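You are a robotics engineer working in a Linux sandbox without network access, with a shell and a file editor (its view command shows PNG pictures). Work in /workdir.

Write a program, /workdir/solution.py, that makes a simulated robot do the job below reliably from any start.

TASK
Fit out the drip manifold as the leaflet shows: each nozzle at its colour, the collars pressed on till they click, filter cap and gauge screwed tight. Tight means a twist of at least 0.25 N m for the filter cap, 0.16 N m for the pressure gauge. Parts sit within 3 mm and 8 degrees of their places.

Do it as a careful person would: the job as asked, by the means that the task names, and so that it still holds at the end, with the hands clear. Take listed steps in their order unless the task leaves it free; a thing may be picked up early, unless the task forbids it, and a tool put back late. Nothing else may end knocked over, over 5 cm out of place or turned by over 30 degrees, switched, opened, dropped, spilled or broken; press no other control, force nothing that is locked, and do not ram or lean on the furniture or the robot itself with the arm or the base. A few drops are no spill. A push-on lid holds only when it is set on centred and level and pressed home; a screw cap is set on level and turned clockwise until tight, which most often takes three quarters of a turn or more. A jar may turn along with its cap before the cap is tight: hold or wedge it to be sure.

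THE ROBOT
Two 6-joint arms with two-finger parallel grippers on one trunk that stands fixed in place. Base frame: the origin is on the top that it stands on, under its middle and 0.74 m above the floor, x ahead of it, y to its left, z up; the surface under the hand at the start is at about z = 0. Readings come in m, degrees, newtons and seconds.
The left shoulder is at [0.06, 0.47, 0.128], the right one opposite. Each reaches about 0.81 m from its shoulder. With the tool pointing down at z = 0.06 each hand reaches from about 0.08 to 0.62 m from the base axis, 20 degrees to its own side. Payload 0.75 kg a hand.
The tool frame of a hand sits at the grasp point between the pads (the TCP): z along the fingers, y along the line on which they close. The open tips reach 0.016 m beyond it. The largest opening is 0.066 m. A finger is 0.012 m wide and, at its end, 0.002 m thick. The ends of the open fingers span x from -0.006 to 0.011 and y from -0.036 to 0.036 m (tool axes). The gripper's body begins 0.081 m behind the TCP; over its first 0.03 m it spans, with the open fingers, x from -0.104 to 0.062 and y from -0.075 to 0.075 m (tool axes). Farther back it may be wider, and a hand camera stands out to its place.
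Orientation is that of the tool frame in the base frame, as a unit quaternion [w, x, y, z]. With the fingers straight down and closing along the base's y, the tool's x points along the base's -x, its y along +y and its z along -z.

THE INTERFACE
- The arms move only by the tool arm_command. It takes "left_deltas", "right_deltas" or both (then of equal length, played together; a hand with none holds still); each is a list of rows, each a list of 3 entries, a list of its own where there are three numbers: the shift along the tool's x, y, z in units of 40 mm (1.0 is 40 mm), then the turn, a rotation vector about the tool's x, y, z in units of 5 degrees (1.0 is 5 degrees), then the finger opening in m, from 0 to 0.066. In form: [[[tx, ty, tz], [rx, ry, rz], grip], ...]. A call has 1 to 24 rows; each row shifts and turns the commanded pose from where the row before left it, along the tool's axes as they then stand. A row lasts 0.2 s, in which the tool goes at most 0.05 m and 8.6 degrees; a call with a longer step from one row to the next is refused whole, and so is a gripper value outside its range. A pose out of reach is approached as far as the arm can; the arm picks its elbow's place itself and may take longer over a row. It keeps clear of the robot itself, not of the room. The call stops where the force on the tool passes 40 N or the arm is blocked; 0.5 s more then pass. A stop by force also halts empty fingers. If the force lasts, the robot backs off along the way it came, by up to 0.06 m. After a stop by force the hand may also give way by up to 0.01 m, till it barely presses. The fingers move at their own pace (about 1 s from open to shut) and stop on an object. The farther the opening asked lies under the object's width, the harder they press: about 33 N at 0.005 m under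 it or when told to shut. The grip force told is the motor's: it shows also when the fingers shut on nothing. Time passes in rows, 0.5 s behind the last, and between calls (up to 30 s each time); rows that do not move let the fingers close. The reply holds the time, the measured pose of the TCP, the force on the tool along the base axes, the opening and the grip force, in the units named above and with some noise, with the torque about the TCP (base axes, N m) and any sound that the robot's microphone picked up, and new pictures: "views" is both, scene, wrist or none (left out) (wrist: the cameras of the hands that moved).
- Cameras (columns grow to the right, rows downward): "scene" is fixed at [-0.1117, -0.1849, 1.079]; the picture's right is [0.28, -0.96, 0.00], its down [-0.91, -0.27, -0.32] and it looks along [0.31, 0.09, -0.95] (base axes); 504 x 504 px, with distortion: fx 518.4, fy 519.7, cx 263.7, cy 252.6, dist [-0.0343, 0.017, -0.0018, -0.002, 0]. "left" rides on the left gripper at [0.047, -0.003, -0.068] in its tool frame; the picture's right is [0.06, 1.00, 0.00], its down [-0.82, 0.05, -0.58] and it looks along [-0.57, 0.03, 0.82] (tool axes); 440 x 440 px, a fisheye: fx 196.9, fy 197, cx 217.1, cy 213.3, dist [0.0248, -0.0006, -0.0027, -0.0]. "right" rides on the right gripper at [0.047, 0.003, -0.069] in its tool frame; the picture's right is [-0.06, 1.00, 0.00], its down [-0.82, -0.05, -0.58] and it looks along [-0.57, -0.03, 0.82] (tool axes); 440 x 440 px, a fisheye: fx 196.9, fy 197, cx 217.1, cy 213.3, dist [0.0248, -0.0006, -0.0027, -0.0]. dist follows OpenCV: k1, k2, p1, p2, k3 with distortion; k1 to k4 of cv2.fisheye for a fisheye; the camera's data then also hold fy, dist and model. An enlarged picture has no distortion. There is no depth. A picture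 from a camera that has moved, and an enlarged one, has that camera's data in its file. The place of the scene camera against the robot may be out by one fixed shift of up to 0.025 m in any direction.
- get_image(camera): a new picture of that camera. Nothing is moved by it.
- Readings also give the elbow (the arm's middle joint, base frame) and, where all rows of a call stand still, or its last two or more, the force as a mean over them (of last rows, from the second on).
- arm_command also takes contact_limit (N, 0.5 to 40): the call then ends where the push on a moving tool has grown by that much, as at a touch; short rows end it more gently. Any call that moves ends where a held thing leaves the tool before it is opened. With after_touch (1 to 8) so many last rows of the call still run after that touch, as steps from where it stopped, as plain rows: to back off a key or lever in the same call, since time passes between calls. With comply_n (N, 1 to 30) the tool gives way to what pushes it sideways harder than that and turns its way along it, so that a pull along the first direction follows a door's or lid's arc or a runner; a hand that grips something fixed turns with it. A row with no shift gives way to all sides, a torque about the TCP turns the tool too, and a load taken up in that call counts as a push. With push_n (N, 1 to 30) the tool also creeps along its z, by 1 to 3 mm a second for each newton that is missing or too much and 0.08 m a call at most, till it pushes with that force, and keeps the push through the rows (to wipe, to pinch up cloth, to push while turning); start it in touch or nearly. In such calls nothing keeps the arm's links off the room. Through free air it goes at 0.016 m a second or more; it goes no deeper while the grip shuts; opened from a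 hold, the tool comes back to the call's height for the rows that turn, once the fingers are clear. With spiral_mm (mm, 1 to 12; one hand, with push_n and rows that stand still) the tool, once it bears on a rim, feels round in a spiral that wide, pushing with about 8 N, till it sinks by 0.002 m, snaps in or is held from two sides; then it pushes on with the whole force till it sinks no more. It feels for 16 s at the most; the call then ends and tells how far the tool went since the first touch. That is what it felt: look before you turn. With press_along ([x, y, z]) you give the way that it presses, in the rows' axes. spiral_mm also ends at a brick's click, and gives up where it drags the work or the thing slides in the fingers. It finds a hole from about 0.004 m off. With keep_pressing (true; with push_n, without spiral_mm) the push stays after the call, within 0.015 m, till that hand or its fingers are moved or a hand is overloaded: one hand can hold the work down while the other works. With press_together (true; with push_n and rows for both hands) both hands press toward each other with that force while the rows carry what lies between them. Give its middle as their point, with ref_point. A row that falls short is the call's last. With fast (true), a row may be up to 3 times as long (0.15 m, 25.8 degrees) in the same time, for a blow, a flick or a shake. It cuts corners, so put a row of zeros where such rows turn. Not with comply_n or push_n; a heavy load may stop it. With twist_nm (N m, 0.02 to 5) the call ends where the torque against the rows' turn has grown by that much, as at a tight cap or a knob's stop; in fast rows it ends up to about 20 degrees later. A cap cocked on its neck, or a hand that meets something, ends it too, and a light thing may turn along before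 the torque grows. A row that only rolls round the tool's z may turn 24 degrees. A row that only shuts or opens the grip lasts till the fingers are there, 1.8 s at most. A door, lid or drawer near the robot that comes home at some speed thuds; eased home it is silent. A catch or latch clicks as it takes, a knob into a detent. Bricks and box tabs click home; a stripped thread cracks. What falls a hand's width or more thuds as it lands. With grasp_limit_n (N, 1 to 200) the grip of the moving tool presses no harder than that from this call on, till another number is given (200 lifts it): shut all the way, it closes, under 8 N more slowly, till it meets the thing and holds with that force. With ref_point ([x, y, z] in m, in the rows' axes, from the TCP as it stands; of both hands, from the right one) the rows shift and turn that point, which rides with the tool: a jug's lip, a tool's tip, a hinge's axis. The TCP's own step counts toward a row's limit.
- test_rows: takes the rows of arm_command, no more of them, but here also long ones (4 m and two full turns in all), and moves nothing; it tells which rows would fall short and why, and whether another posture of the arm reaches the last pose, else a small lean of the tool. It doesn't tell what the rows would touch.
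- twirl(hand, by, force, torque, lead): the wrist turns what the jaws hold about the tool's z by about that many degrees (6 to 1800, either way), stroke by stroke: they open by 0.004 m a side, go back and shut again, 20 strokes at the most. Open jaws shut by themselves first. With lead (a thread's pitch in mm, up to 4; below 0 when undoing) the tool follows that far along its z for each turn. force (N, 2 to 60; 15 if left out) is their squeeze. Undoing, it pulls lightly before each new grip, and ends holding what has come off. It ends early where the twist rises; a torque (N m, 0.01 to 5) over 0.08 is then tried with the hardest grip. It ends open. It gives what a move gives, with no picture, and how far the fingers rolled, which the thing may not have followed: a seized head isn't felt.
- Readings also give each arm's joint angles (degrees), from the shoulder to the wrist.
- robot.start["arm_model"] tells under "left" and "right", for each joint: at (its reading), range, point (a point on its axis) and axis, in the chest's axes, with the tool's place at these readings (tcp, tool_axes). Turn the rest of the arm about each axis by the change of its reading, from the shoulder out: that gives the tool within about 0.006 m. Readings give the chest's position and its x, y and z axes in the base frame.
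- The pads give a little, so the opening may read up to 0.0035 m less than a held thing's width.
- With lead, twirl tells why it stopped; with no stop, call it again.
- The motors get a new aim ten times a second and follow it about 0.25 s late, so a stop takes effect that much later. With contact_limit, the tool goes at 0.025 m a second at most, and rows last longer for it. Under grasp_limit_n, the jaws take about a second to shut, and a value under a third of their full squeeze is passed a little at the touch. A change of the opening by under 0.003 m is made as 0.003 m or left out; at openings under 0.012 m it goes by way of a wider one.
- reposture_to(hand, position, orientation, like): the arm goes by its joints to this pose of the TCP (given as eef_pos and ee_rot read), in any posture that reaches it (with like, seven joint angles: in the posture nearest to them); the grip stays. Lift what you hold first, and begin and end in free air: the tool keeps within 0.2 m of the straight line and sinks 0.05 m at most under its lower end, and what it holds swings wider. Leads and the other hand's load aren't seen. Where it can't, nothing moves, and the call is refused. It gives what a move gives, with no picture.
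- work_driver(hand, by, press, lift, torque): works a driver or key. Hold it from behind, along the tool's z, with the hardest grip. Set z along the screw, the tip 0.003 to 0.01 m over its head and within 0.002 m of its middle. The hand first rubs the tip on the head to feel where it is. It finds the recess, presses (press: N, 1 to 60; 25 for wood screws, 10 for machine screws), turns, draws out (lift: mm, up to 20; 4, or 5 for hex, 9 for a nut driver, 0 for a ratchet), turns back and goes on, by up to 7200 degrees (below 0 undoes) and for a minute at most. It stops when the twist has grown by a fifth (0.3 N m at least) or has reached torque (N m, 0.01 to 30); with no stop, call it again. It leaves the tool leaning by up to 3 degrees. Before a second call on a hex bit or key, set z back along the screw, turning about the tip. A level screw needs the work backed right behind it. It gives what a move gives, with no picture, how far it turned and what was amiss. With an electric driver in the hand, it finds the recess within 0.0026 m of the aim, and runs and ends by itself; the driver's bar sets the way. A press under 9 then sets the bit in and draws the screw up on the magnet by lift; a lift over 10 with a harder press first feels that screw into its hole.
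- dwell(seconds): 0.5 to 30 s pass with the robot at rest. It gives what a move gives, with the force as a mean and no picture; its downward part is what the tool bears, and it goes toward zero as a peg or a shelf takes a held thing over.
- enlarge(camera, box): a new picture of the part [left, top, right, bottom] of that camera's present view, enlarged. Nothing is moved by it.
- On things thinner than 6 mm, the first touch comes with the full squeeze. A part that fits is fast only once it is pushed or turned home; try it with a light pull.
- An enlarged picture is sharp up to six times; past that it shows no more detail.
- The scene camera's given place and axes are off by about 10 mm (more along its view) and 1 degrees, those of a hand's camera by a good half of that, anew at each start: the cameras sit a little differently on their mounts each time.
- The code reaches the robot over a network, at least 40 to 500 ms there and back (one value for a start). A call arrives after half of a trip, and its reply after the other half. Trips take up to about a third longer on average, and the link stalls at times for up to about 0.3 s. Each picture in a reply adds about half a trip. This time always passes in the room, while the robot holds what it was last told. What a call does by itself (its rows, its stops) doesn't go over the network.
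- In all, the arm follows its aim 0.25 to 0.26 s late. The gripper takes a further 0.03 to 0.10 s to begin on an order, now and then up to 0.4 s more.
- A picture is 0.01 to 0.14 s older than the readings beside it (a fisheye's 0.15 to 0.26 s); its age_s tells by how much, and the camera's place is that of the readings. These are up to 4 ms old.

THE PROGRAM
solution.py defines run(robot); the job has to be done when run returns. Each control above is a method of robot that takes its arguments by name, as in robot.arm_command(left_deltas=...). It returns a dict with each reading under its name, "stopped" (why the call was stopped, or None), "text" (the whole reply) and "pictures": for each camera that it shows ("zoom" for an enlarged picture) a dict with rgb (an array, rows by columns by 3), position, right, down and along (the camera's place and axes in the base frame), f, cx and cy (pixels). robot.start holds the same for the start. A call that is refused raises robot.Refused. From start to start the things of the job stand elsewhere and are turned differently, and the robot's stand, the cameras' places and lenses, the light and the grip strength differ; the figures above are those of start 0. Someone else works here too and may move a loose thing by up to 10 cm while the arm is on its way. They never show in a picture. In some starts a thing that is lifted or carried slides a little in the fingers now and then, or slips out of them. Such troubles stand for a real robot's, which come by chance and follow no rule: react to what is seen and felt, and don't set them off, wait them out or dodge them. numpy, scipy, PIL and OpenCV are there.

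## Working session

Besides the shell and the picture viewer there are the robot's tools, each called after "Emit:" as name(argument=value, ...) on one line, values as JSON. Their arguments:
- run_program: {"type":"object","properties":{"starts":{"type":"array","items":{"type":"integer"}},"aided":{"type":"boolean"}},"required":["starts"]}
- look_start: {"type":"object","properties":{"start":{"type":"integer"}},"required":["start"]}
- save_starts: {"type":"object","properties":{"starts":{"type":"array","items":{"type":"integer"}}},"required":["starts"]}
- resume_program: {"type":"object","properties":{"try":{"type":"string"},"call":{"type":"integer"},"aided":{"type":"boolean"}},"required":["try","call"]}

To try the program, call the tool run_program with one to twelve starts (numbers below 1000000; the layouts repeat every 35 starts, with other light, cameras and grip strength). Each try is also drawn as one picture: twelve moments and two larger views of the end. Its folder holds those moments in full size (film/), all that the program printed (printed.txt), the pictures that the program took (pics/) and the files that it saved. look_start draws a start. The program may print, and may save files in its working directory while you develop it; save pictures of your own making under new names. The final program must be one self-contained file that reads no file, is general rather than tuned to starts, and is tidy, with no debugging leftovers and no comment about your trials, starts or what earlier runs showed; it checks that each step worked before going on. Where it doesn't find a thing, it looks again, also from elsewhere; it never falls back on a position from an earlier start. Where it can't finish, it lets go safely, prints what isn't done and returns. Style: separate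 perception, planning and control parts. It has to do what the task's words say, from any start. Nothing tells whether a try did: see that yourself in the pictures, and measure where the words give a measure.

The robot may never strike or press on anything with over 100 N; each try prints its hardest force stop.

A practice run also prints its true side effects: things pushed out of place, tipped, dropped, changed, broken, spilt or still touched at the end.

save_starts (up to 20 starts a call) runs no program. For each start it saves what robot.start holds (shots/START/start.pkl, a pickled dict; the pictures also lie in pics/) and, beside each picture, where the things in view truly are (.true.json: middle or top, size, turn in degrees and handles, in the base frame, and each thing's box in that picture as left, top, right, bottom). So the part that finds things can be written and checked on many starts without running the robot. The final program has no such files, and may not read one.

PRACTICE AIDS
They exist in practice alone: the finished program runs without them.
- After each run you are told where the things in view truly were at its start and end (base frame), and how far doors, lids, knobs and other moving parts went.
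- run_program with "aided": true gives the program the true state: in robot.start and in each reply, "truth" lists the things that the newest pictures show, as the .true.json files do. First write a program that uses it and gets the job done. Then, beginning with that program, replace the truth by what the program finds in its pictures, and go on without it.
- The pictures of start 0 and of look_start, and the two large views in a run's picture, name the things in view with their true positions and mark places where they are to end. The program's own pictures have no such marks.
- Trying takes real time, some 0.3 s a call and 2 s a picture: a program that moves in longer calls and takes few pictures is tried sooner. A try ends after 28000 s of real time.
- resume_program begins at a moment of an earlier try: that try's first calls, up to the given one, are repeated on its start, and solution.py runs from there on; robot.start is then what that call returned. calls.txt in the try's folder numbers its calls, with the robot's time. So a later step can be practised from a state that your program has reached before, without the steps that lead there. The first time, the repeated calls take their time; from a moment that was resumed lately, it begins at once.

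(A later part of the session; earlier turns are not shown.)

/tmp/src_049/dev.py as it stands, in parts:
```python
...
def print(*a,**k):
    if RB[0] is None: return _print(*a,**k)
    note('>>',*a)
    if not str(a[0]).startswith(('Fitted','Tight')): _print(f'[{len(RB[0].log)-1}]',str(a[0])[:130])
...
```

Emit:
run_program(starts=[30])

```text
start 30: the program ran to its end; ended at 1325 s after 595 calls; force stops 0; side effects: none; picture: runs/049_start30/film.png
truly, at the start (base frame, m): green nozzle middle [0.204, -0.391, 0.029], turned -88.0 degrees; red nozzle middle [0.308, -0.313, 0.026], turned 61.0 degrees; red nozzle middle [0.376, -0.254, 0.026], turned 154.0 degrees; yellow nozzle middle [0.311, -0.373, 0.026], turned -83.0 degrees; green nozzle middle [0.254, -0.389, 0.029], turned -88.0 degrees; yellow nozzle middle [0.336, -0.464, 0.026], turned -102.0 degrees; filter screen middle [0.424, 0.221, 0.031], turned 17.0 degrees; sealing ring middle [0.306, 0.36, 0.019], turned -85.0 degrees; lock collar middle [0.42, -0.006, 0.008], turned 61.0 degrees; lock collar middle [0.429, -0.152, 0.008], turned -155.0 degrees; lock collar middle [0.445, -0.216, 0.008], turned -83.0 degrees; lock collar middle [0.512, -0.281, 0.008], turned -92.0 degrees; lock collar middle [0.421, -0.348, 0.008], turned -48.0 degrees; lock collar middle [0.465, -0.412, 0.008], turned -11.0 degrees; filter cap middle [0.123, 0.234, 0.024], turned -140.0 degrees; pressure gauge middle [0.424, 0.099, 0.017], turned 33.0 degrees
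truly, at the end (base frame, m): green nozzle middle [0.31, -0.159, 0.087], turned -93.0 degrees; red nozzle middle [0.31, -0.067, 0.087], turned 91.0 degrees; red nozzle middle [0.31, -0.021, 0.087], turned -180.0 degrees; yellow nozzle middle [0.31, -0.114, 0.087], turned -34.0 degrees; green nozzle middle [0.31, 0.025, 0.087], turned 163.0 degrees; yellow nozzle middle [0.31, -0.205, 0.087], turned -52.0 degrees; filter screen middle [0.31, 0.165, 0.085], turned -5.0 degrees; sealing ring middle [0.31, 0.164, 0.078], turned -116.0 degrees; lock collar middle [0.31, 0.025, 0.073], turned 64.0 degrees; lock collar middle [0.31, -0.021, 0.073], turned -125.0 degrees; lock collar middle [0.31, -0.067, 0.073], turned -64.0 degrees; lock collar middle [0.31, -0.113, 0.073], turned -62.0 degrees; lock collar middle [0.31, -0.159, 0.073], turned -15.0 degrees; lock collar middle [0.31, -0.205, 0.073], turned 29.0 degrees; filter cap middle [0.31, 0.165, 0.104], turned -121.0 degrees; pressure gauge middle [0.31, 0.088, 0.083], turned 37.0 degrees
Fitted: filter screen
Fitted: sealing ring
Tight: filter cap, with 0.68 N m at the wrist
Fitted: filter cap
Tight: pressure gauge, with 0.33 N m at the wrist
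Fitted: pressure gauge
Fitted: red nozzle at outlet 2
Fitted: red nozzle at outlet 3
Fitted: yellow nozzle at outlet 4
Fitted: green nozzle at outlet 1
Fitted: green nozzle at outlet 5
Fitted: yellow nozzle at outlet 6
Fitted: lock collar at outlet 1
Fitted: lock collar at outlet 2
Fitted: lock collar at outlet 3
Fitted: lock collar at outlet 4
Fitted: lock collar at outlet 5
Fitted: lock collar at outlet 6
The manifold is fitted out.
```

Emit:
run_program(starts=[31,32,33,34])

```text
start 31: the program ran to its end; ended at 1551 s after 650 calls; force stops 0; side effects: none; picture: runs/050_start31/film.png
truly, at the start (base frame, m): green nozzle middle [0.142, -0.353, 0.026], turned 41.0 degrees; red nozzle middle [0.122, -0.244, 0.026], turned -71.0 degrees; red nozzle middle [0.354, -0.318, 0.014], turned 75.0 degrees; yellow nozzle middle [0.207, -0.517, 0.026], turned 75.0 degrees; green nozzle middle [0.345, -0.405, 0.029], turned -90.0 degrees; yellow nozzle middle [0.345, -0.447, 0.029], turned -90.0 degrees; filter screen middle [0.072, 0.251, 0.031], turned 97.0 degrees; sealing ring middle [0.321, 0.303, 0.019], turned -59.0 degrees; lock collar middle [0.411, -0.135, 0.008], turned 60.0 degrees; lock collar middle [0.422, -0.214, 0.008], turned 55.0 degrees; lock collar middle [0.439, -0.275, 0.008], turned -48.0 degrees; lock collar middle [0.513, -0.335, 0.008], turned 26.0 degrees; lock collar middle [0.402, -0.415, 0.008], turned -145.0 degrees; lock collar middle [0.368, -0.511, 0.008], turned -129.0 degrees; filter cap middle [0.309, 0.422, 0.024], turned 38.0 degrees; pressure gauge middle [0.425, 0.23, 0.018], turned 159.0 degrees
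truly, at the end (base frame, m): red nozzle middle [0.31, -0.117, 0.087], turned 146.0 degrees; yellow nozzle middle [0.31, -0.254, 0.087], turned 124.0 degrees; green nozzle middle [0.31, -0.209, 0.087], turned -49.0 degrees; yellow nozzle middle [0.31, -0.163, 0.087], turned -44.0 degrees; filter screen middle [0.31, 0.115, 0.085], turned 126.0 degrees; sealing ring middle [0.31, 0.114, 0.078], turned -85.0 degrees; lock collar middle [0.31, -0.025, 0.073], turned 112.0 degrees; lock collar middle [0.31, -0.071, 0.073], turned 96.0 degrees; lock collar middle [0.31, -0.117, 0.073], turned -20.0 degrees; lock collar middle [0.31, -0.163, 0.073], turned 55.0 degrees; lock collar middle [0.31, -0.209, 0.073], turned -104.0 degrees; lock collar middle [0.31, -0.255, 0.073], turned -76.0 degrees; filter cap middle [0.31, 0.115, 0.104], turned -4.0 degrees; pressure gauge middle [0.31, 0.038, 0.083], turned -121.0 degrees; nozzle block middle [0.318, -0.405, 0.008], turned -91.0 degrees; parts board middle [0.339, 0.272, 0.009], turned -59.0 degrees
Fitted: filter screen
Fitted: sealing ring
Tight: filter cap, with 0.71 N m at the wrist
Fitted: filter cap
Tight: pressure gauge, with 0.35 N m at the wrist
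Fitted: pressure gauge
Fitted: red nozzle at outlet 2
Fitted: green nozzle at outlet 1
Fitted: green nozzle at outlet 5
Fitted: yellow nozzle at outlet 4
Fitted: yellow nozzle at outlet 6
Fitted: red nozzle at outlet 3
Fitted: lock collar at outlet 1
Fitted: lock collar at outlet 2
Fitted: lock collar at outlet 3
Fitted: lock collar at outlet 4
Fitted: lock collar at outlet 5
Fitted: lock collar at outlet 6
The manifold is fitted out.

start 32: the program ran to its end; ended at 1540 s after 657 calls; force stops 0; side effects: none; picture: runs/050_start32/film.png
truly, at the start (base frame, m): green nozzle middle [0.231, -0.352, 0.029], turned -89.0 degrees; red nozzle middle [0.23, -0.31, 0.029], turned -89.0 degrees; red nozzle middle [0.28, -0.309, 0.029], turned -89.0 degrees; yellow nozzle middle [0.248, -0.505, 0.026], turned -134.0 degrees; green nozzle middle [0.281, -0.351, 0.029], turned -89.0 degrees; yellow nozzle middle [0.281, -0.393, 0.029], turned -89.0 degrees; filter screen middle [0.381, 0.126, 0.031], turned 88.0 degrees; sealing ring middle [0.409, 0.345, 0.019], turned -90.0 degrees; lock collar middle [0.412, 0.002, 0.008], turned -28.0 degrees; lock collar middle [0.422, -0.103, 0.008], turned -171.0 degrees; lock collar middle [0.44, -0.213, 0.008], turned 31.0 degrees; lock collar middle [0.46, -0.285, 0.008], turned 89.0 degrees; lock collar middle [0.612, -0.28, 0.008], turned 167.0 degrees; lock collar middle [0.354, -0.397, 0.008], turned -176.0 degrees; filter cap middle [0.189, 0.402, 0.024], turned 100.0 degrees; pressure gauge middle [0.451, 0.187, 0.017], turned 1.0 degrees
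truly, at the end (base frame, m): green nozzle middle [0.31, -0.159, 0.087], turned -72.0 degrees; red nozzle middle [0.31, -0.067, 0.087], turned -69.0 degrees; red nozzle middle [0.31, -0.021, 0.087], turned -73.0 degrees; yellow nozzle middle [0.31, -0.205, 0.087], turned -65.0 degrees; green nozzle middle [0.31, 0.025, 0.087], turned 150.0 degrees; yellow nozzle middle [0.31, -0.114, 0.087], turned -57.0 degrees; filter screen middle [0.309, 0.165, 0.085], turned 84.0 degrees; sealing ring middle [0.309, 0.165, 0.078], turned -120.0 degrees; lock collar middle [0.31, 0.025, 0.073], turned -18.0 degrees; lock collar middle [0.31, -0.021, 0.073], turned -151.0 degrees; lock collar middle [0.31, -0.067, 0.073], turned 61.0 degrees; lock collar middle [0.31, -0.159, 0.073], turned 120.0 degrees; lock collar middle [0.31, -0.113, 0.073], turned -162.0 degrees; lock collar middle [0.31, -0.205, 0.073], turned -146.0 degrees; filter cap middle [0.31, 0.165, 0.104], turned 52.0 degrees; pressure gauge middle [0.31, 0.088, 0.083], turned -16.0 degrees
Fitted: filter screen
Fitted: sealing ring
Tight: filter cap, with 0.60 N m at the wrist
Fitted: filter cap
Tight: pressure gauge, with 0.37 N m at the wrist
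Fitted: pressure gauge
Fitted: red nozzle at outlet 2
Fitted: red nozzle at outlet 3
Fitted: green nozzle at outlet 1
Fitted: green nozzle at outlet 5
Fitted: yellow nozzle at outlet 4
Fitted: yellow nozzle at outlet 6
Fitted: lock collar at outlet 1
Fitted: lock collar at outlet 2
Fitted: lock collar at outlet 3
Fitted: lock collar at outlet 4
Fitted: lock collar at outlet 5
Fitted: lock collar at outlet 6
The manifold is fitted out.

start 33: the program ran to its end; ended at 1423 s after 709 calls; force stops 0; side effects: none; picture: runs/050_start33/film.png
truly, at the start (base frame, m): green nozzle middle [0.246, -0.33, 0.029], turned -103.0 degrees; red nozzle middle [0.256, -0.289, 0.029], turned -103.0 degrees; red nozzle middle [0.305, -0.3, 0.029], turned -103.0 degrees; yellow nozzle middle [0.171, -0.356, 0.026], turned -26.0 degrees; green nozzle middle [0.295, -0.341, 0.029], turned -103.0 degrees; yellow nozzle middle [0.446, -0.429, 0.026], turned 130.0 degrees; filter screen middle [0.152, 0.263, 0.031], turned 115.0 degrees; sealing ring middle [0.498, 0.353, 0.019], turned -96.0 degrees; lock collar middle [0.456, -0.107, 0.008], turned -70.0 degrees; lock collar middle [0.459, -0.207, 0.008], turned -5.0 degrees; lock collar middle [0.409, -0.288, 0.008], turned -109.0 degrees; lock collar middle [0.522, -0.27, 0.008], turned 107.0 degrees; lock collar middle [0.43, -0.373, 0.008], turned -71.0 degrees; lock collar middle [0.599, -0.288, 0.008], turned 64.0 degrees; filter cap middle [0.348, 0.474, 0.024], turned 102.0 degrees; pressure gauge middle [0.515, 0.25, 0.025], turned -136.0 degrees
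truly, at the end (base frame, m): green nozzle middle [0.31, 0.024, 0.087], turned 69.0 degrees; red nozzle middle [0.31, -0.021, 0.087], turned -83.0 degrees; red nozzle middle [0.31, -0.068, 0.087], turned -79.0 degrees; yellow nozzle middle [0.31, -0.113, 0.087], turned 1.0 degrees; green nozzle middle [0.31, -0.159, 0.087], turned -79.0 degrees; yellow nozzle middle [0.31, -0.206, 0.087], turned 169.0 degrees; filter screen middle [0.31, 0.165, 0.085], turned 123.0 degrees; sealing ring middle [0.31, 0.164, 0.078], turned -143.0 degrees; lock collar middle [0.31, 0.025, 0.073], turned 170.0 degrees; lock collar middle [0.31, -0.021, 0.073], turned 29.0 degrees; lock collar middle [0.31, -0.113, 0.073], turned -76.0 degrees; lock collar middle [0.31, -0.067, 0.073], turned 150.0 degrees; lock collar middle [0.31, -0.205, 0.073], turned -38.0 degrees; lock collar middle [0.31, -0.159, 0.073], turned 94.0 degrees; filter cap middle [0.31, 0.165, 0.104], turned -128.0 degrees; pressure gauge middle [0.31, 0.088, 0.083], turned -155.0 degrees
Fitted: filter screen
Fitted: sealing ring
Trying again: stopped in row 7 (left hand): the held thing left the tool; the commanded pose is now the measured one
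Letting go: the filter cap has left the fingers
Trying again: stopped in row 5 (left hand): the held thing left the tool; the commanded pose is now the measured one
Letting go: the filter cap has left the fingers
Tight: filter cap, with 0.48 N m at the wrist
Fitted: filter cap
Tight: pressure gauge, with 0.34 N m at the wrist
Fitted: pressure gauge
Fitted: red nozzle at outlet 2
Fitted: red nozzle at outlet 3
Fitted: green nozzle at outlet 1
Fitted: green nozzle at outlet 5
Fitted: yellow nozzle at outlet 4
Fitted: yellow nozzle at outlet 6
Fitted: lock collar at outlet 1
Fitted: lock collar at outlet 2
Fitted: lock collar at outlet 3
Fitted: lock collar at outlet 4
Fitted: lock collar at outlet 5
Fitted: lock collar at outlet 6
The manifold is fitted out.

start 34: the program ran to its end; ended at 1252 s after 611 calls; force stops 0; side effects: none; picture: runs/050_start34/film.png
truly, at the start (base frame, m): green nozzle middle [0.203, -0.32, 0.026], turned 138.0 degrees; red nozzle middle [0.295, -0.313, 0.029], turned -90.0 degrees; red nozzle middle [0.345, -0.313, 0.029], turned -90.0 degrees; yellow nozzle middle [0.24, -0.381, 0.026], turned -41.0 degrees; green nozzle middle [0.345, -0.355, 0.029], turned -90.0 degrees; yellow nozzle middle [0.351, -0.452, 0.026], turned -93.0 degrees; filter screen middle [0.434, 0.103, 0.031], turned -169.0 degrees; sealing ring middle [0.396, 0.345, 0.019], turned -85.0 degrees; lock collar middle [0.415, -0.084, 0.008], turned 168.0 degrees; lock collar middle [0.442, -0.149, 0.008], turned -98.0 degrees; lock collar middle [0.416, -0.255, 0.008], turned 1.0 degrees; lock collar middle [0.497, -0.26, 0.008], turned 140.0 degrees; lock collar middle [0.486, -0.383, 0.008], turned -46.0 degrees; lock collar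 middle [0.431, -0.333, 0.008], turned 14.0 degrees; filter cap middle [0.197, 0.223, 0.024], turned -65.0 degrees; pressure gauge middle [0.421, 0.173, 0.017], turned -7.0 degrees
truly, at the end (base frame, m): green nozzle middle [0.31, 0.025, 0.087], turned -9.0 degrees; red nozzle middle [0.31, -0.021, 0.087], turned -62.0 degrees; red nozzle middle [0.31, -0.067, 0.087], turned -59.0 degrees; yellow nozzle middle [0.31, -0.113, 0.087], turned -10.0 degrees; green nozzle middle [0.31, -0.159, 0.087], turned -56.0 degrees; yellow nozzle middle [0.31, -0.205, 0.087], turned -44.0 degrees; filter screen middle [0.309, 0.165, 0.085], turned 177.0 degrees; sealing ring middle [0.311, 0.164, 0.078], turned -119.0 degrees; lock collar middle [0.31, 0.025, 0.073], turned 58.0 degrees; lock collar middle [0.31, -0.021, 0.073], turned -77.0 degrees; lock collar middle [0.31, -0.067, 0.073], turned 28.0 degrees; lock collar middle [0.31, -0.113, 0.073], turned 178.0 degrees; lock collar middle [0.31, -0.205, 0.073], turned -3.0 degrees; lock collar middle [0.31, -0.159, 0.073], turned 34.0 degrees; filter cap middle [0.31, 0.165, 0.104], turned -57.0 degrees; pressure gauge middle [0.31, 0.088, 0.083], turned -3.0 degrees
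Fitted: filter screen
Fitted: sealing ring
Tight: filter cap, with 0.65 N m at the wrist
Fitted: filter cap
Tight: pressure gauge, with 0.35 N m at the wrist
Fitted: pressure gauge
Fitted: red nozzle at outlet 2
Fitted: red nozzle at outlet 3
Fitted: green nozzle at outlet 1
Fitted: green nozzle at outlet 5
Fitted: yellow nozzle at outlet 4
Fitted: yellow nozzle at outlet 6
Fitted: lock collar at outlet 1
Fitted: lock collar at outlet 2
Fitted: lock collar at outlet 3
Fitted: lock collar at outlet 4
Fitted: lock collar at outlet 5
Fitted: lock collar at outlet 6
The manifold is fitted out.
```

Emit:
run_program(starts=[352,466,574,683,798])

```text
start 352: the program ran to its end; ended at 2223 s after 869 calls; force stops 0; side effects: none; picture: runs/051_start352/film.png
truly, at the start (base frame, m): green nozzle middle [0.171, -0.278, 0.026], turned -87.0 degrees; red nozzle middle [0.207, -0.213, 0.026], turned -108.0 degrees; red nozzle middle [0.338, -0.266, 0.026], turned 66.0 degrees; yellow nozzle middle [0.246, -0.393, 0.026], turned 50.0 degrees; green nozzle middle [0.352, -0.374, 0.029], turned -85.0 degrees; yellow nozzle middle [0.356, -0.416, 0.029], turned -85.0 degrees; filter screen middle [0.176, 0.025, 0.031], turned -156.0 degrees; sealing ring middle [0.443, 0.33, 0.019], turned -88.0 degrees; lock collar middle [0.414, -0.085, 0.008], turned -179.0 degrees; lock collar middle [0.435, -0.156, 0.008], turned 170.0 degrees; lock collar middle [0.402, -0.213, 0.008], turned -32.0 degrees; lock collar middle [0.46, -0.228, 0.008], turned 119.0 degrees; lock collar middle [0.501, -0.34, 0.008], turned 97.0 degrees; lock collar middle [0.368, -0.474, 0.008], turned 87.0 degrees; filter cap middle [0.223, 0.344, 0.024], turned 173.0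 degrees; pressure gauge middle [0.446, 0.178, 0.017], turned -171.0 degrees
truly, at the end (base frame, m): green nozzle middle [0.31, 0.025, 0.087], turned 123.0 degrees; red nozzle middle [0.31, -0.021, 0.087], turned -108.0 degrees; red nozzle middle [0.31, -0.067, 0.087], turned 87.0 degrees; yellow nozzle middle [0.31, -0.113, 0.087], turned 82.0 degrees; green nozzle middle [0.309, -0.159, 0.087], turned -56.0 degrees; yellow nozzle middle [0.31, -0.205, 0.087], turned -54.0 degrees; sealing ring middle [0.309, 0.164, 0.078], turned -118.0 degrees; lock collar middle [0.31, 0.025, 0.073], turned -158.0 degrees; lock collar middle [0.31, -0.021, 0.073], turned -168.0 degrees; lock collar middle [0.31, -0.067, 0.073], turned -8.0 degrees; lock collar middle [0.31, -0.113, 0.073], turned 149.0 degrees; lock collar middle [0.31, -0.159, 0.073], turned 128.0 degrees; lock collar middle [0.31, -0.205, 0.073], turned 147.0 degrees; filter cap middle [0.31, 0.165, 0.104], turned 161.0 degrees; pressure gauge middle [0.31, 0.088, 0.083], turned 154.0 degrees; nozzle block middle [0.327, -0.376, 0.008], turned -85.0 degrees
Fitted: filter screen
Trying again: stopped in row 5 (left hand): the held thing left the tool; the commanded pose is now the measured one
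Trying again: a sealing ring is no longer where it was
Trying again: a sealing ring lies otherwise than it seemed to
Trying again: a sealing ring lies otherwise than it seemed to
Trying again: a sealing ring lies otherwise than it seemed to
Fitted: sealing ring
Tight: filter cap, with 0.48 N m at the wrist
Fitted: filter cap
Tight: pressure gauge, with 0.49 N m at the wrist
Fitted: pressure gauge
Fitted: red nozzle at outlet 2
Fitted: red nozzle at outlet 3
Fitted: green nozzle at outlet 1
Fitted: green nozzle at outlet 5
Fitted: yellow nozzle at outlet 4
Fitted: yellow nozzle at outlet 6
Fitted: lock collar at outlet 1
Fitted: lock collar at outlet 2
Fitted: lock collar at outlet 3
Fitted: lock collar at outlet 4
Fitted: lock collar at outlet 5
Fitted: lock collar at outlet 6
The manifold is fitted out.

start 466: the program ran to its end; ended at 1381 s after 666 calls; force stops 0; side effects: none; picture: runs/051_start466/film.png
truly, at the start (base frame, m): green nozzle middle [0.307, -0.398, 0.029], turned -97.0 degrees; red nozzle middle [0.136, -0.265, 0.026], turned 60.0 degrees; red nozzle middle [0.362, -0.362, 0.029], turned -97.0 degrees; yellow nozzle middle [0.246, -0.476, 0.026], turned -55.0 degrees; green nozzle middle [0.357, -0.403, 0.029], turned -97.0 degrees; yellow nozzle middle [0.398, -0.549, 0.026], turned -18.0 degrees; filter screen middle [0.11, 0.024, 0.031], turned -108.0 degrees; sealing ring middle [0.36, 0.322, 0.019], turned -75.0 degrees; lock collar middle [0.395, -0.067, 0.008], turned 23.0 degrees; lock collar middle [0.401, -0.213, 0.008], turned -165.0 degrees; lock collar middle [0.439, -0.293, 0.008], turned 12.0 degrees; lock collar middle [0.574, -0.36, 0.008], turned 82.0 degrees; lock collar middle [0.446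, -0.382, 0.008], turned -86.0 degrees; lock collar middle [0.435, -0.479, 0.008], turned 92.0 degrees; filter cap middle [0.139, 0.331, 0.024], turned -4.0 degrees; pressure gauge middle [0.462, 0.198, 0.017], turned 43.0 degrees
truly, at the end (base frame, m): green nozzle middle [0.31, -0.025, 0.087], turned -47.0 degrees; red nozzle middle [0.31, -0.071, 0.087], turned 49.0 degrees; red nozzle middle [0.31, -0.117, 0.087], turned -56.0 degrees; yellow nozzle middle [0.31, -0.163, 0.087], turned -2.0 degrees; green nozzle middle [0.31, -0.209, 0.087], turned -68.0 degrees; yellow nozzle middle [0.31, -0.255, 0.087], turned 38.0 degrees; filter screen middle [0.31, 0.115, 0.085], turned -78.0 degrees; sealing ring middle [0.309, 0.116, 0.078], turned -94.0 degrees; lock collar middle [0.31, -0.025, 0.073], turned 43.0 degrees; lock collar middle [0.31, -0.071, 0.073], turned -142.0 degrees; lock collar middle [0.31, -0.117, 0.073], turned 46.0 degrees; lock collar middle [0.31, -0.163, 0.073], turned -149.0 degrees; lock collar middle [0.31, -0.209, 0.073], turned -53.0 degrees; lock collar middle [0.31, -0.255, 0.073], turned 92.0 degrees; filter cap middle [0.31, 0.115, 0.104], turned 35.0 degrees; pressure gauge middle [0.31, 0.038, 0.083], turned 22.0 degrees
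Fitted: filter screen
Fitted: sealing ring
Trying again: the fingers do not get round the filter cap
Tight: filter cap, with 0.64 N m at the wrist
Fitted: filter cap
Tight: pressure gauge, with 0.33 N m at the wrist
Fitted: pressure gauge
Fitted: red nozzle at outlet 2
Fitted: red nozzle at outlet 3
Fitted: green nozzle at outlet 1
Fitted: green nozzle at outlet 5
Fitted: yellow nozzle at outlet 4
Fitted: yellow nozzle at outlet 6
Fitted: lock collar at outlet 1
Fitted: lock collar at outlet 2
Fitted: lock collar at outlet 3
Fitted: lock collar at outlet 4
Fitted: lock collar at outlet 5
Fitted: lock collar at outlet 6
The manifold is fitted out.

start 574: the program ran to its end; ended at 1315 s after 580 calls; force stops 0; side effects: none; picture: runs/051_start574/film.png
truly, at the start (base frame, m): green nozzle middle [0.295, -0.355, 0.029], turned -90.0 degrees; red nozzle middle [0.155, -0.307, 0.026], turned 51.0 degrees; red nozzle middle [0.324, -0.281, 0.015], turned 155.0 degrees; yellow nozzle middle [0.227, -0.392, 0.026], turned -135.0 degrees; green nozzle middle [0.422, -0.354, 0.008], turned -108.0 degrees; yellow nozzle middle [0.365, -0.467, 0.026], turned -141.0 degrees; filter screen middle [0.562, 0.326, 0.031], turned -30.0 degrees; sealing ring middle [0.365, 0.377, 0.019], turned -71.0 degrees; lock collar middle [0.435, -0.004, 0.008], turned -122.0 degrees; lock collar middle [0.456, -0.125, 0.008], turned -65.0 degrees; lock collar middle [0.393, -0.196, 0.008], turned -132.0 degrees; lock collar middle [0.46, -0.177, 0.008], turned 4.0 degrees; lock collar middle [0.481, -0.319, 0.008], turned -92.0 degrees; lock collar middle [0.552, -0.348, 0.008], turned 86.0 degrees; filter cap middle [0.267, 0.361, 0.024], turned 152.0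 degrees; pressure gauge middle [0.423, 0.178, 0.017], turned 81.0 degrees
truly, at the end (base frame, m): green nozzle middle [0.31, 0.025, 0.087], turned -79.0 degrees; red nozzle middle [0.31, -0.021, 0.087], turned -54.0 degrees; red nozzle middle [0.31, -0.067, 0.087], turned -87.0 degrees; yellow nozzle middle [0.31, -0.113, 0.087], turned -122.0 degrees; green nozzle middle [0.31, -0.159, 0.087], turned 117.0 degrees; yellow nozzle middle [0.31, -0.205, 0.087], turned -91.0 degrees; filter screen middle [0.31, 0.165, 0.085], turned -68.0 degrees; sealing ring middle [0.31, 0.166, 0.078], turned -94.0 degrees; lock collar middle [0.31, 0.025, 0.073], turned -113.0 degrees; lock collar middle [0.31, -0.021, 0.073], turned -36.0 degrees; lock collar middle [0.31, -0.113, 0.073], turned -110.0 degrees; lock collar middle [0.31, -0.067, 0.073], turned 27.0 degrees; lock collar middle [0.31, -0.159, 0.073], turned -47.0 degrees; lock collar middle [0.31, -0.205, 0.073], turned 124.0 degrees; filter cap middle [0.31, 0.165, 0.104], turned 132.0 degrees; pressure gauge middle [0.31, 0.088, 0.083], turned 73.0 degrees
Fitted: filter screen
Fitted: sealing ring
Tight: filter cap, with 0.52 N m at the wrist
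Fitted: filter cap
Tight: pressure gauge, with 0.41 N m at the wrist
Fitted: pressure gauge
Fitted: red nozzle at outlet 2
Fitted: green nozzle at outlet 1
Fitted: yellow nozzle at outlet 4
Fitted: yellow nozzle at outlet 6
Fitted: red nozzle at outlet 3
Fitted: green nozzle at outlet 5
Fitted: lock collar at outlet 1
Fitted: lock collar at outlet 2
Fitted: lock collar at outlet 3
Fitted: lock collar at outlet 4
Fitted: lock collar at outlet 5
Fitted: lock collar at outlet 6
The manifold is fitted out.

start 683: the program ran to its end; ended at 1394 s after 699 calls; force stops 0; side effects: none; picture: runs/051_start683/film.png
truly, at the start (base frame, m): green nozzle middle [0.217, -0.362, 0.008], turned 39.0 degrees; red nozzle middle [0.312, -0.266, 0.026], turned 143.0 degrees; red nozzle middle [0.424, -0.252, 0.008], turned -93.0 degrees; yellow nozzle middle [0.244, -0.296, 0.026], turned -99.0 degrees; green nozzle middle [0.345, -0.355, 0.029], turned -90.0 degrees; yellow nozzle middle [0.401, -0.366, 0.026], turned 31.0 degrees; filter screen middle [0.449, 0.073, 0.031], turned 59.0 degrees; sealing ring middle [0.293, 0.384, 0.019], turned -84.0 degrees; lock collar middle [0.433, -0.03, 0.008], turned -50.0 degrees; lock collar middle [0.444, -0.121, 0.008], turned 24.0 degrees; lock collar middle [0.463, -0.205, 0.008], turned -78.0 degrees; lock collar middle [0.408, -0.311, 0.008], turned -104.0 degrees; lock collar middle [0.533, -0.324, 0.008], turned -14.0 degrees; lock collar middle [0.472, -0.283, 0.008], turned 39.0 degrees; filter cap middle [0.151, 0.323, 0.024], turned -133.0 degrees; pressure gauge middle [0.437, 0.154, 0.017], turned -16.0 degrees
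truly, at the end (base frame, m): green nozzle middle [0.31, -0.159, 0.087], turned -34.0 degrees; red nozzle middle [0.31, -0.021, 0.087], turned 169.0 degrees; red nozzle middle [0.31, -0.067, 0.087], turned -98.0 degrees; yellow nozzle middle [0.31, -0.113, 0.087], turned -100.0 degrees; green nozzle middle [0.31, 0.024, 0.087], turned -57.0 degrees; yellow nozzle middle [0.31, -0.205, 0.087], turned 56.0 degrees; filter screen middle [0.31, 0.165, 0.085], turned 55.0 degrees; sealing ring middle [0.31, 0.165, 0.078], turned -128.0 degrees; lock collar middle [0.31, 0.025, 0.073], turned -68.0 degrees; lock collar middle [0.31, -0.021, 0.073], turned 4.0 degrees; lock collar middle [0.31, -0.067, 0.073], turned -62.0 degrees; lock collar middle [0.31, -0.159, 0.073], turned -74.0 degrees; lock collar middle [0.31, -0.205, 0.073], turned 20.0 degrees; lock collar middle [0.31, -0.113, 0.073], turned 68.0 degrees; filter cap middle [0.31, 0.165, 0.104], turned -149.0 degrees; pressure gauge middle [0.31, 0.088, 0.083], turned -27.0 degrees
Fitted: filter screen
Fitted: sealing ring
Tight: filter cap, with 0.63 N m at the wrist
Fitted: filter cap
Tight: pressure gauge, with 0.33 N m at the wrist
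Fitted: pressure gauge
Fitted: red nozzle at outlet 2
Fitted: yellow nozzle at outlet 4
Fitted: green nozzle at outlet 1
Fitted: yellow nozzle at outlet 6
Fitted: red nozzle at outlet 3
Fitted: green nozzle at outlet 5
Fitted: lock collar at outlet 1
Fitted: lock collar at outlet 2
Fitted: lock collar at outlet 3
Fitted: lock collar at outlet 4
Fitted: lock collar at outlet 5
Fitted: lock collar at outlet 6
The manifold is fitted out.

start 798: the program ran to its end; ended at 1306 s after 621 calls; force stops 0; side effects: none; picture: runs/051_start798/film.png
truly, at the start (base frame, m): green nozzle middle [0.206, -0.366, 0.029], turned -92.0 degrees; red nozzle middle [0.208, -0.324, 0.029], turned -92.0 degrees; red nozzle middle [0.258, -0.326, 0.029], turned -92.0 degrees; yellow nozzle middle [0.392, -0.389, 0.026], turned 40.0 degrees; green nozzle middle [0.317, -0.314, 0.026], turned 147.0 degrees; yellow nozzle middle [0.483, -0.306, 0.026], turned 107.0 degrees; filter screen middle [0.239, -0.039, 0.031], turned -55.0 degrees; sealing ring middle [0.451, 0.354, 0.019], turned -100.0 degrees; lock collar middle [0.442, 0.001, 0.008], turned -85.0 degrees; lock collar middle [0.422, -0.076, 0.008], turned -86.0 degrees; lock collar middle [0.448, -0.184, 0.008], turned 157.0 degrees; lock collar middle [0.402, -0.253, 0.008], turned -123.0 degrees; lock collar middle [0.562, -0.308, 0.008], turned -122.0 degrees; lock collar middle [0.527, -0.397, 0.008], turned -121.0 degrees; filter cap middle [0.201, 0.278, 0.024], turned 66.0 degrees; pressure gauge middle [0.415, 0.149, 0.017], turned -118.0 degrees
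truly, at the end (base frame, m): green nozzle middle [0.31, -0.159, 0.087], turned -100.0 degrees; red nozzle middle [0.31, -0.021, 0.087], turned -128.0 degrees; red nozzle middle [0.31, -0.067, 0.087], turned -71.0 degrees; yellow nozzle middle [0.31, -0.205, 0.087], turned 71.0 degrees; green nozzle middle [0.31, 0.025, 0.087], turned 30.0 degrees; yellow nozzle middle [0.31, -0.113, 0.087], turned 136.0 degrees; filter screen middle [0.31, 0.165, 0.085], turned -35.0 degrees; sealing ring middle [0.311, 0.164, 0.078], turned -151.0 degrees; lock collar middle [0.31, 0.025, 0.073], turned -72.0 degrees; lock collar middle [0.309, -0.021, 0.073], turned -71.0 degrees; lock collar middle [0.31, -0.067, 0.073], turned -178.0 degrees; lock collar middle [0.31, -0.113, 0.073], turned -103.0 degrees; lock collar middle [0.31, -0.159, 0.073], turned -111.0 degrees; lock collar middle [0.31, -0.205, 0.073], turned -82.0 degrees; filter cap middle [0.31, 0.165, 0.104], turned 67.0 degrees; pressure gauge middle [0.31, 0.088, 0.083], turned -100.0 degrees
Fitted: filter screen
Fitted: sealing ring
Tight: filter cap, with 0.70 N m at the wrist
Fitted: filter cap
Tight: pressure gauge, with 0.35 N m at the wrist
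Fitted: pressure gauge
Fitted: yellow nozzle at outlet 4
Fitted: green nozzle at outlet 1
Fitted: red nozzle at outlet 2
Fitted: red nozzle at outlet 3
Fitted: green nozzle at outlet 5
Fitted: yellow nozzle at outlet 6
Fitted: lock collar at outlet 1
Fitted: lock collar at outlet 2
Fitted: lock collar at outlet 3
Fitted: lock collar at outlet 4
Fitted: lock collar at outlet 5
Fitted: lock collar at outlet 6
The manifold is fitted out.
```

```bash
cd /workdir; cmp solution.py /tmp/final_049.py && echo same; ls -d runs/049* runs/05*
```

```text
same
runs/049_start30
runs/050_start31
runs/050_start32
runs/050_start33
runs/050_start34
runs/051_start352
runs/051_start466
runs/051_start574
runs/051_start683
runs/051_start798
```

View /workdir/runs/050_start31/film.png

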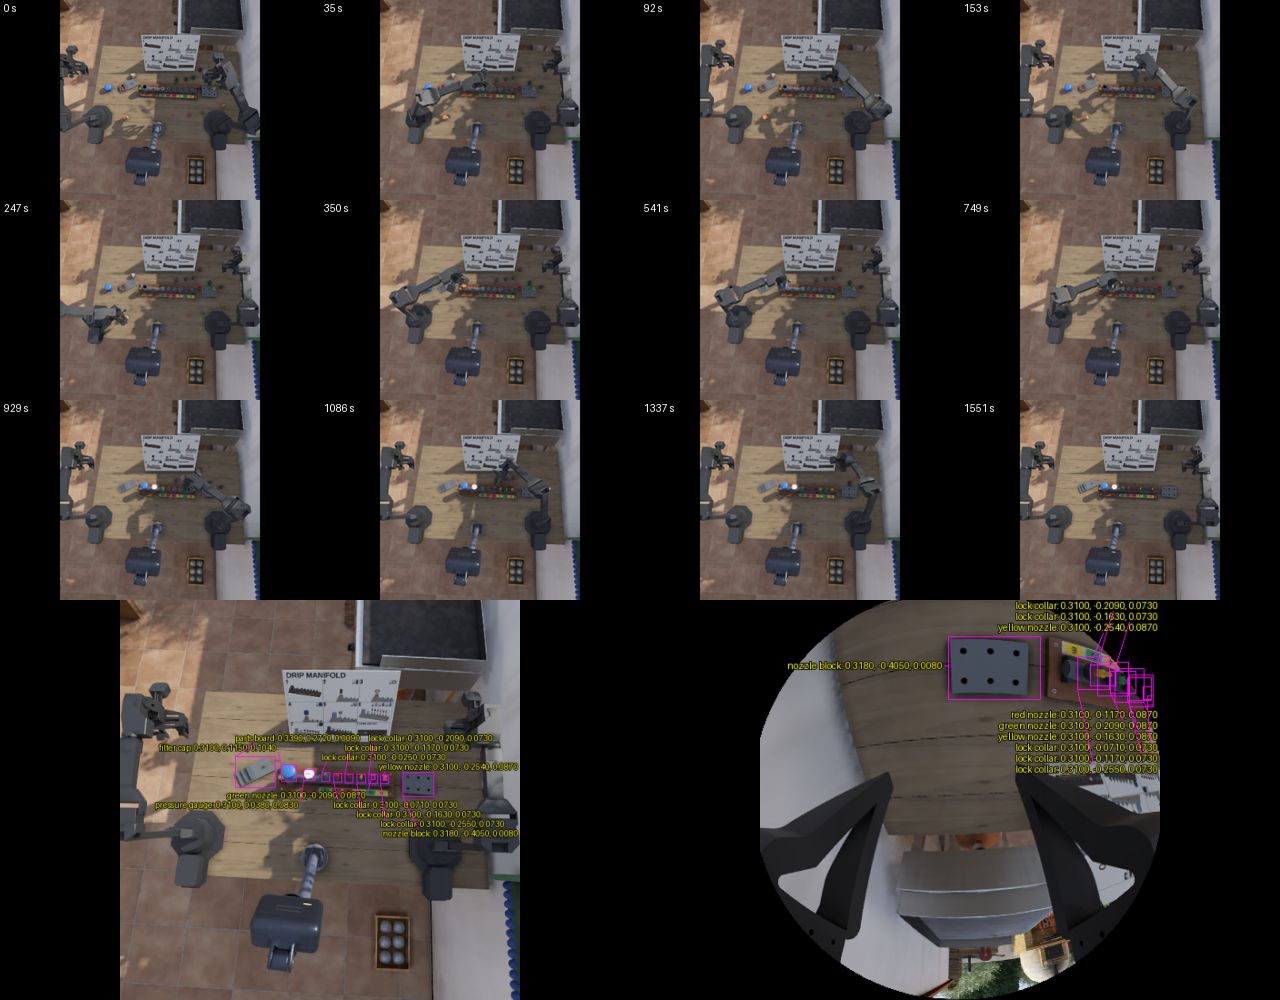

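View /workdir/runs/051_start352/film.png

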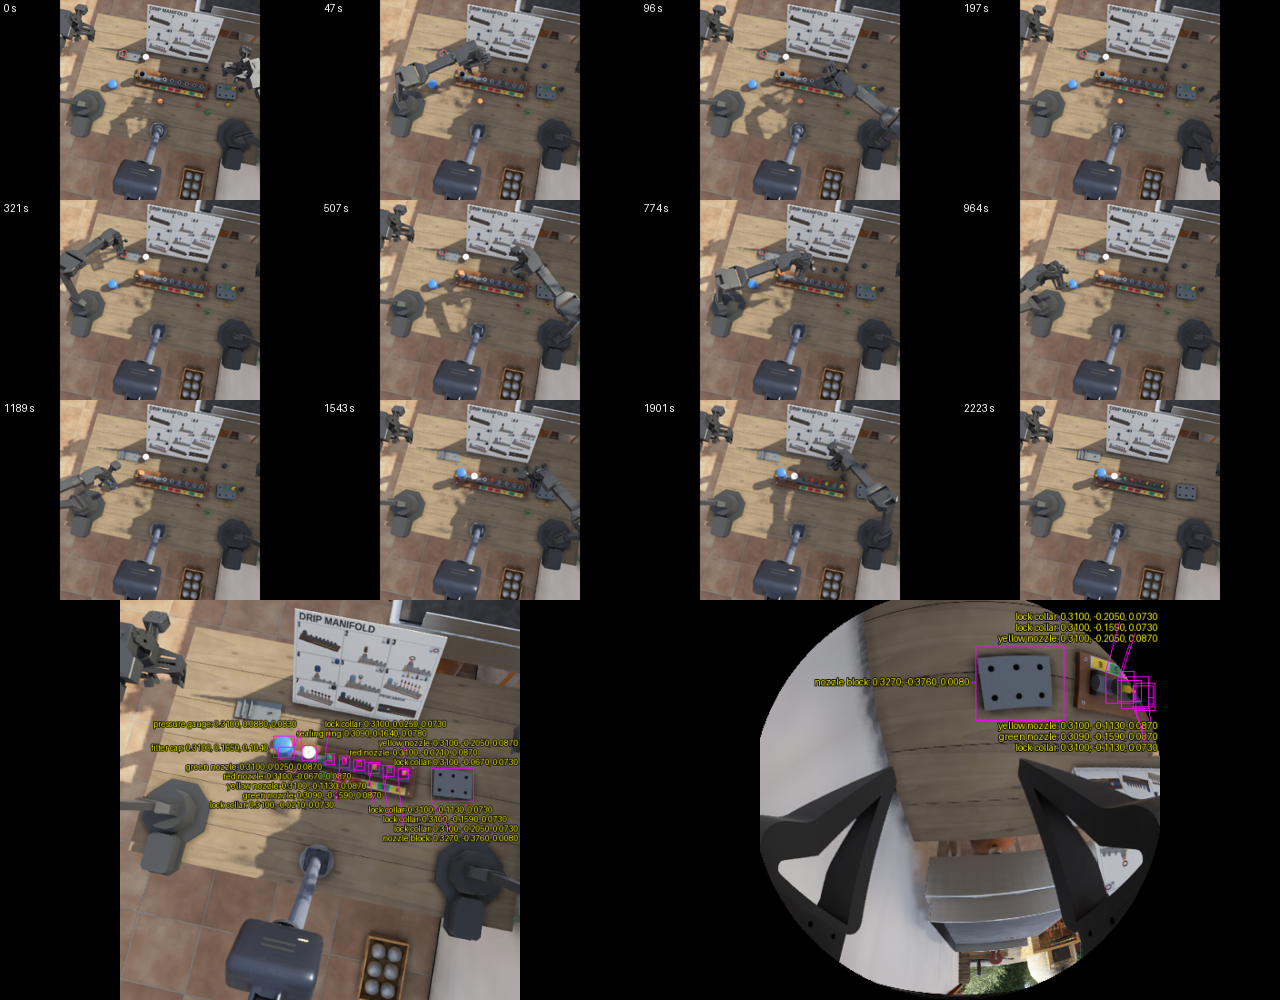

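```bash
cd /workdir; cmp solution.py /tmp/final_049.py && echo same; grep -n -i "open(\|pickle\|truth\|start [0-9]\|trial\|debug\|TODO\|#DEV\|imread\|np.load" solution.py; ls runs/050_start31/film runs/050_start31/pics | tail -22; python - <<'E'
import ast,re,collections
s=open('/workdir/solution.py').read(); t=ast.parse(s)
words=collections.Counter(re.findall(r'[A-Za-z_]\w*',s))
names=[n.name for n in ast.walk(t) if isinstance(n,(ast.FunctionDef,ast.ClassDef))]+[x.id for n in t.body if isinstance(n,ast.Assign) for tg in n.targets for x in ast.walk(tg) if isinstance(x,ast.Name)]
print('used once only:',[n for n in names if words[n]<2 and not n.startswith('__')])
E
```

```text
same
591_zoom.json
591_zoom.png
613_zoom.json
613_zoom.png
615_zoom.json
615_zoom.png
624_zoom.json
624_zoom.png
647_zoom.json
647_zoom.png
649_zoom.json
649_zoom.png
658_zoom.json
658_zoom.png
674_zoom.json
674_zoom.png
676_zoom.json
676_zoom.png
686_zoom.json
686_zoom.png
709_zoom.json
709_zoom.png
used once only: ['run']
```

```bash
cd /workdir; python - <<'E'
import glob,os,cv2,numpy as np
def zs(r): return sorted(glob.glob(f'runs/{r}/pics/*_zoom.png'),key=lambda f:int(os.path.basename(f).split('_')[0]))
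fs=zs('050_start31')[-18:]; a=[f for i,f in enumerate(fs) if i%3==2]
z=zs('051_start352'); print(len(z))
# close pictures of 352 that show both the orange screen and a lot of blue cap or coral ring, latest ones
def orange(f):
    h=cv2.cvtColor(cv2.imread(f),cv2.COLOR_BGR2HSV); return ((h[...,0]>8)&(h[...,0]<18)&(h[...,1]>140)&(h[...,2]>190)).mean()
b=z[-52:-40:2]
ims=[]
for f in a+b:
    im=cv2.resize(cv2.imread(f),(300,300)); cv2.putText(im,f.split('/')[1][4:]+' '+os.path.basename(f)[:-9],(4,16),0,.5,(0,255,255),1); ims.append(im)
cv2.imwrite('v/check.png',np.vstack([np.hstack(ims[i:i+3]) for i in range(0,12,3)]))
E
```

```text
167
```

View /workdir/v/check.png

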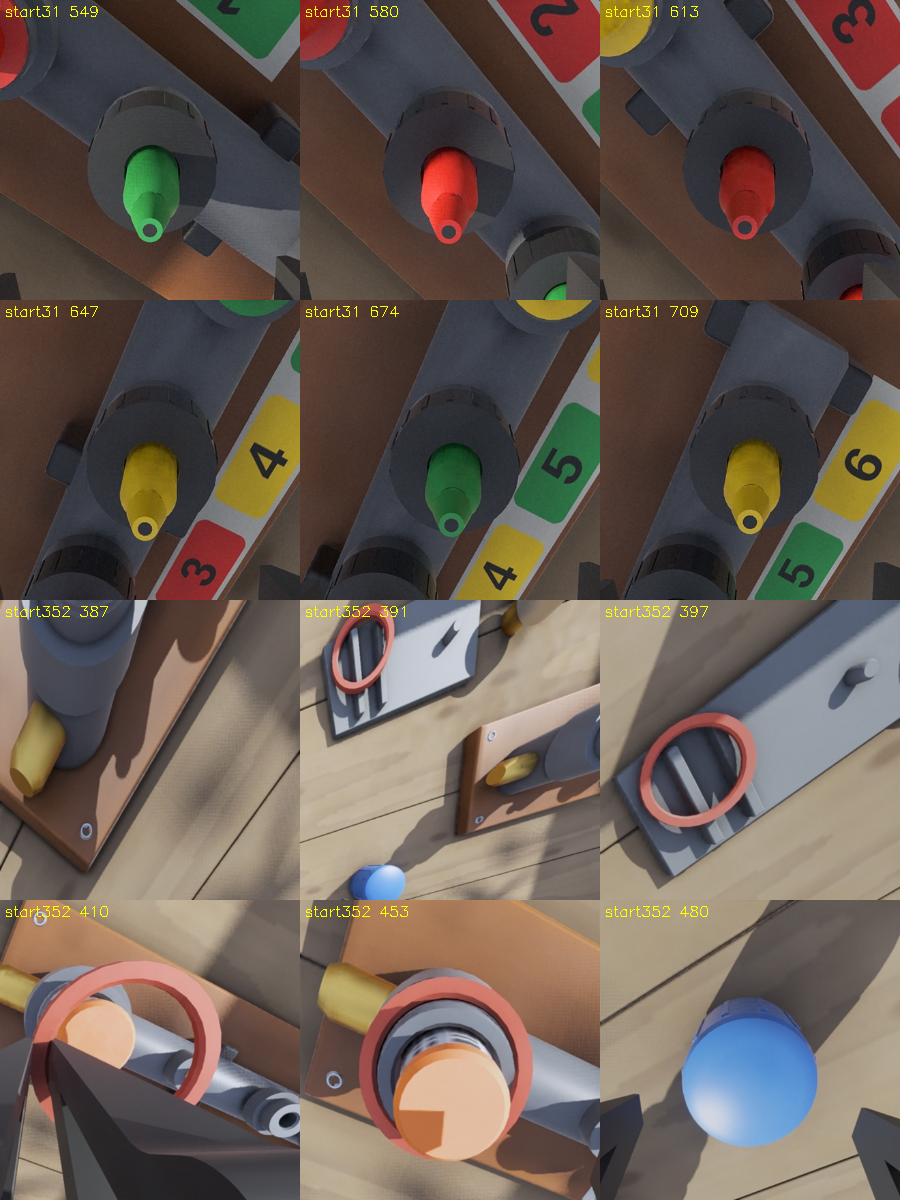

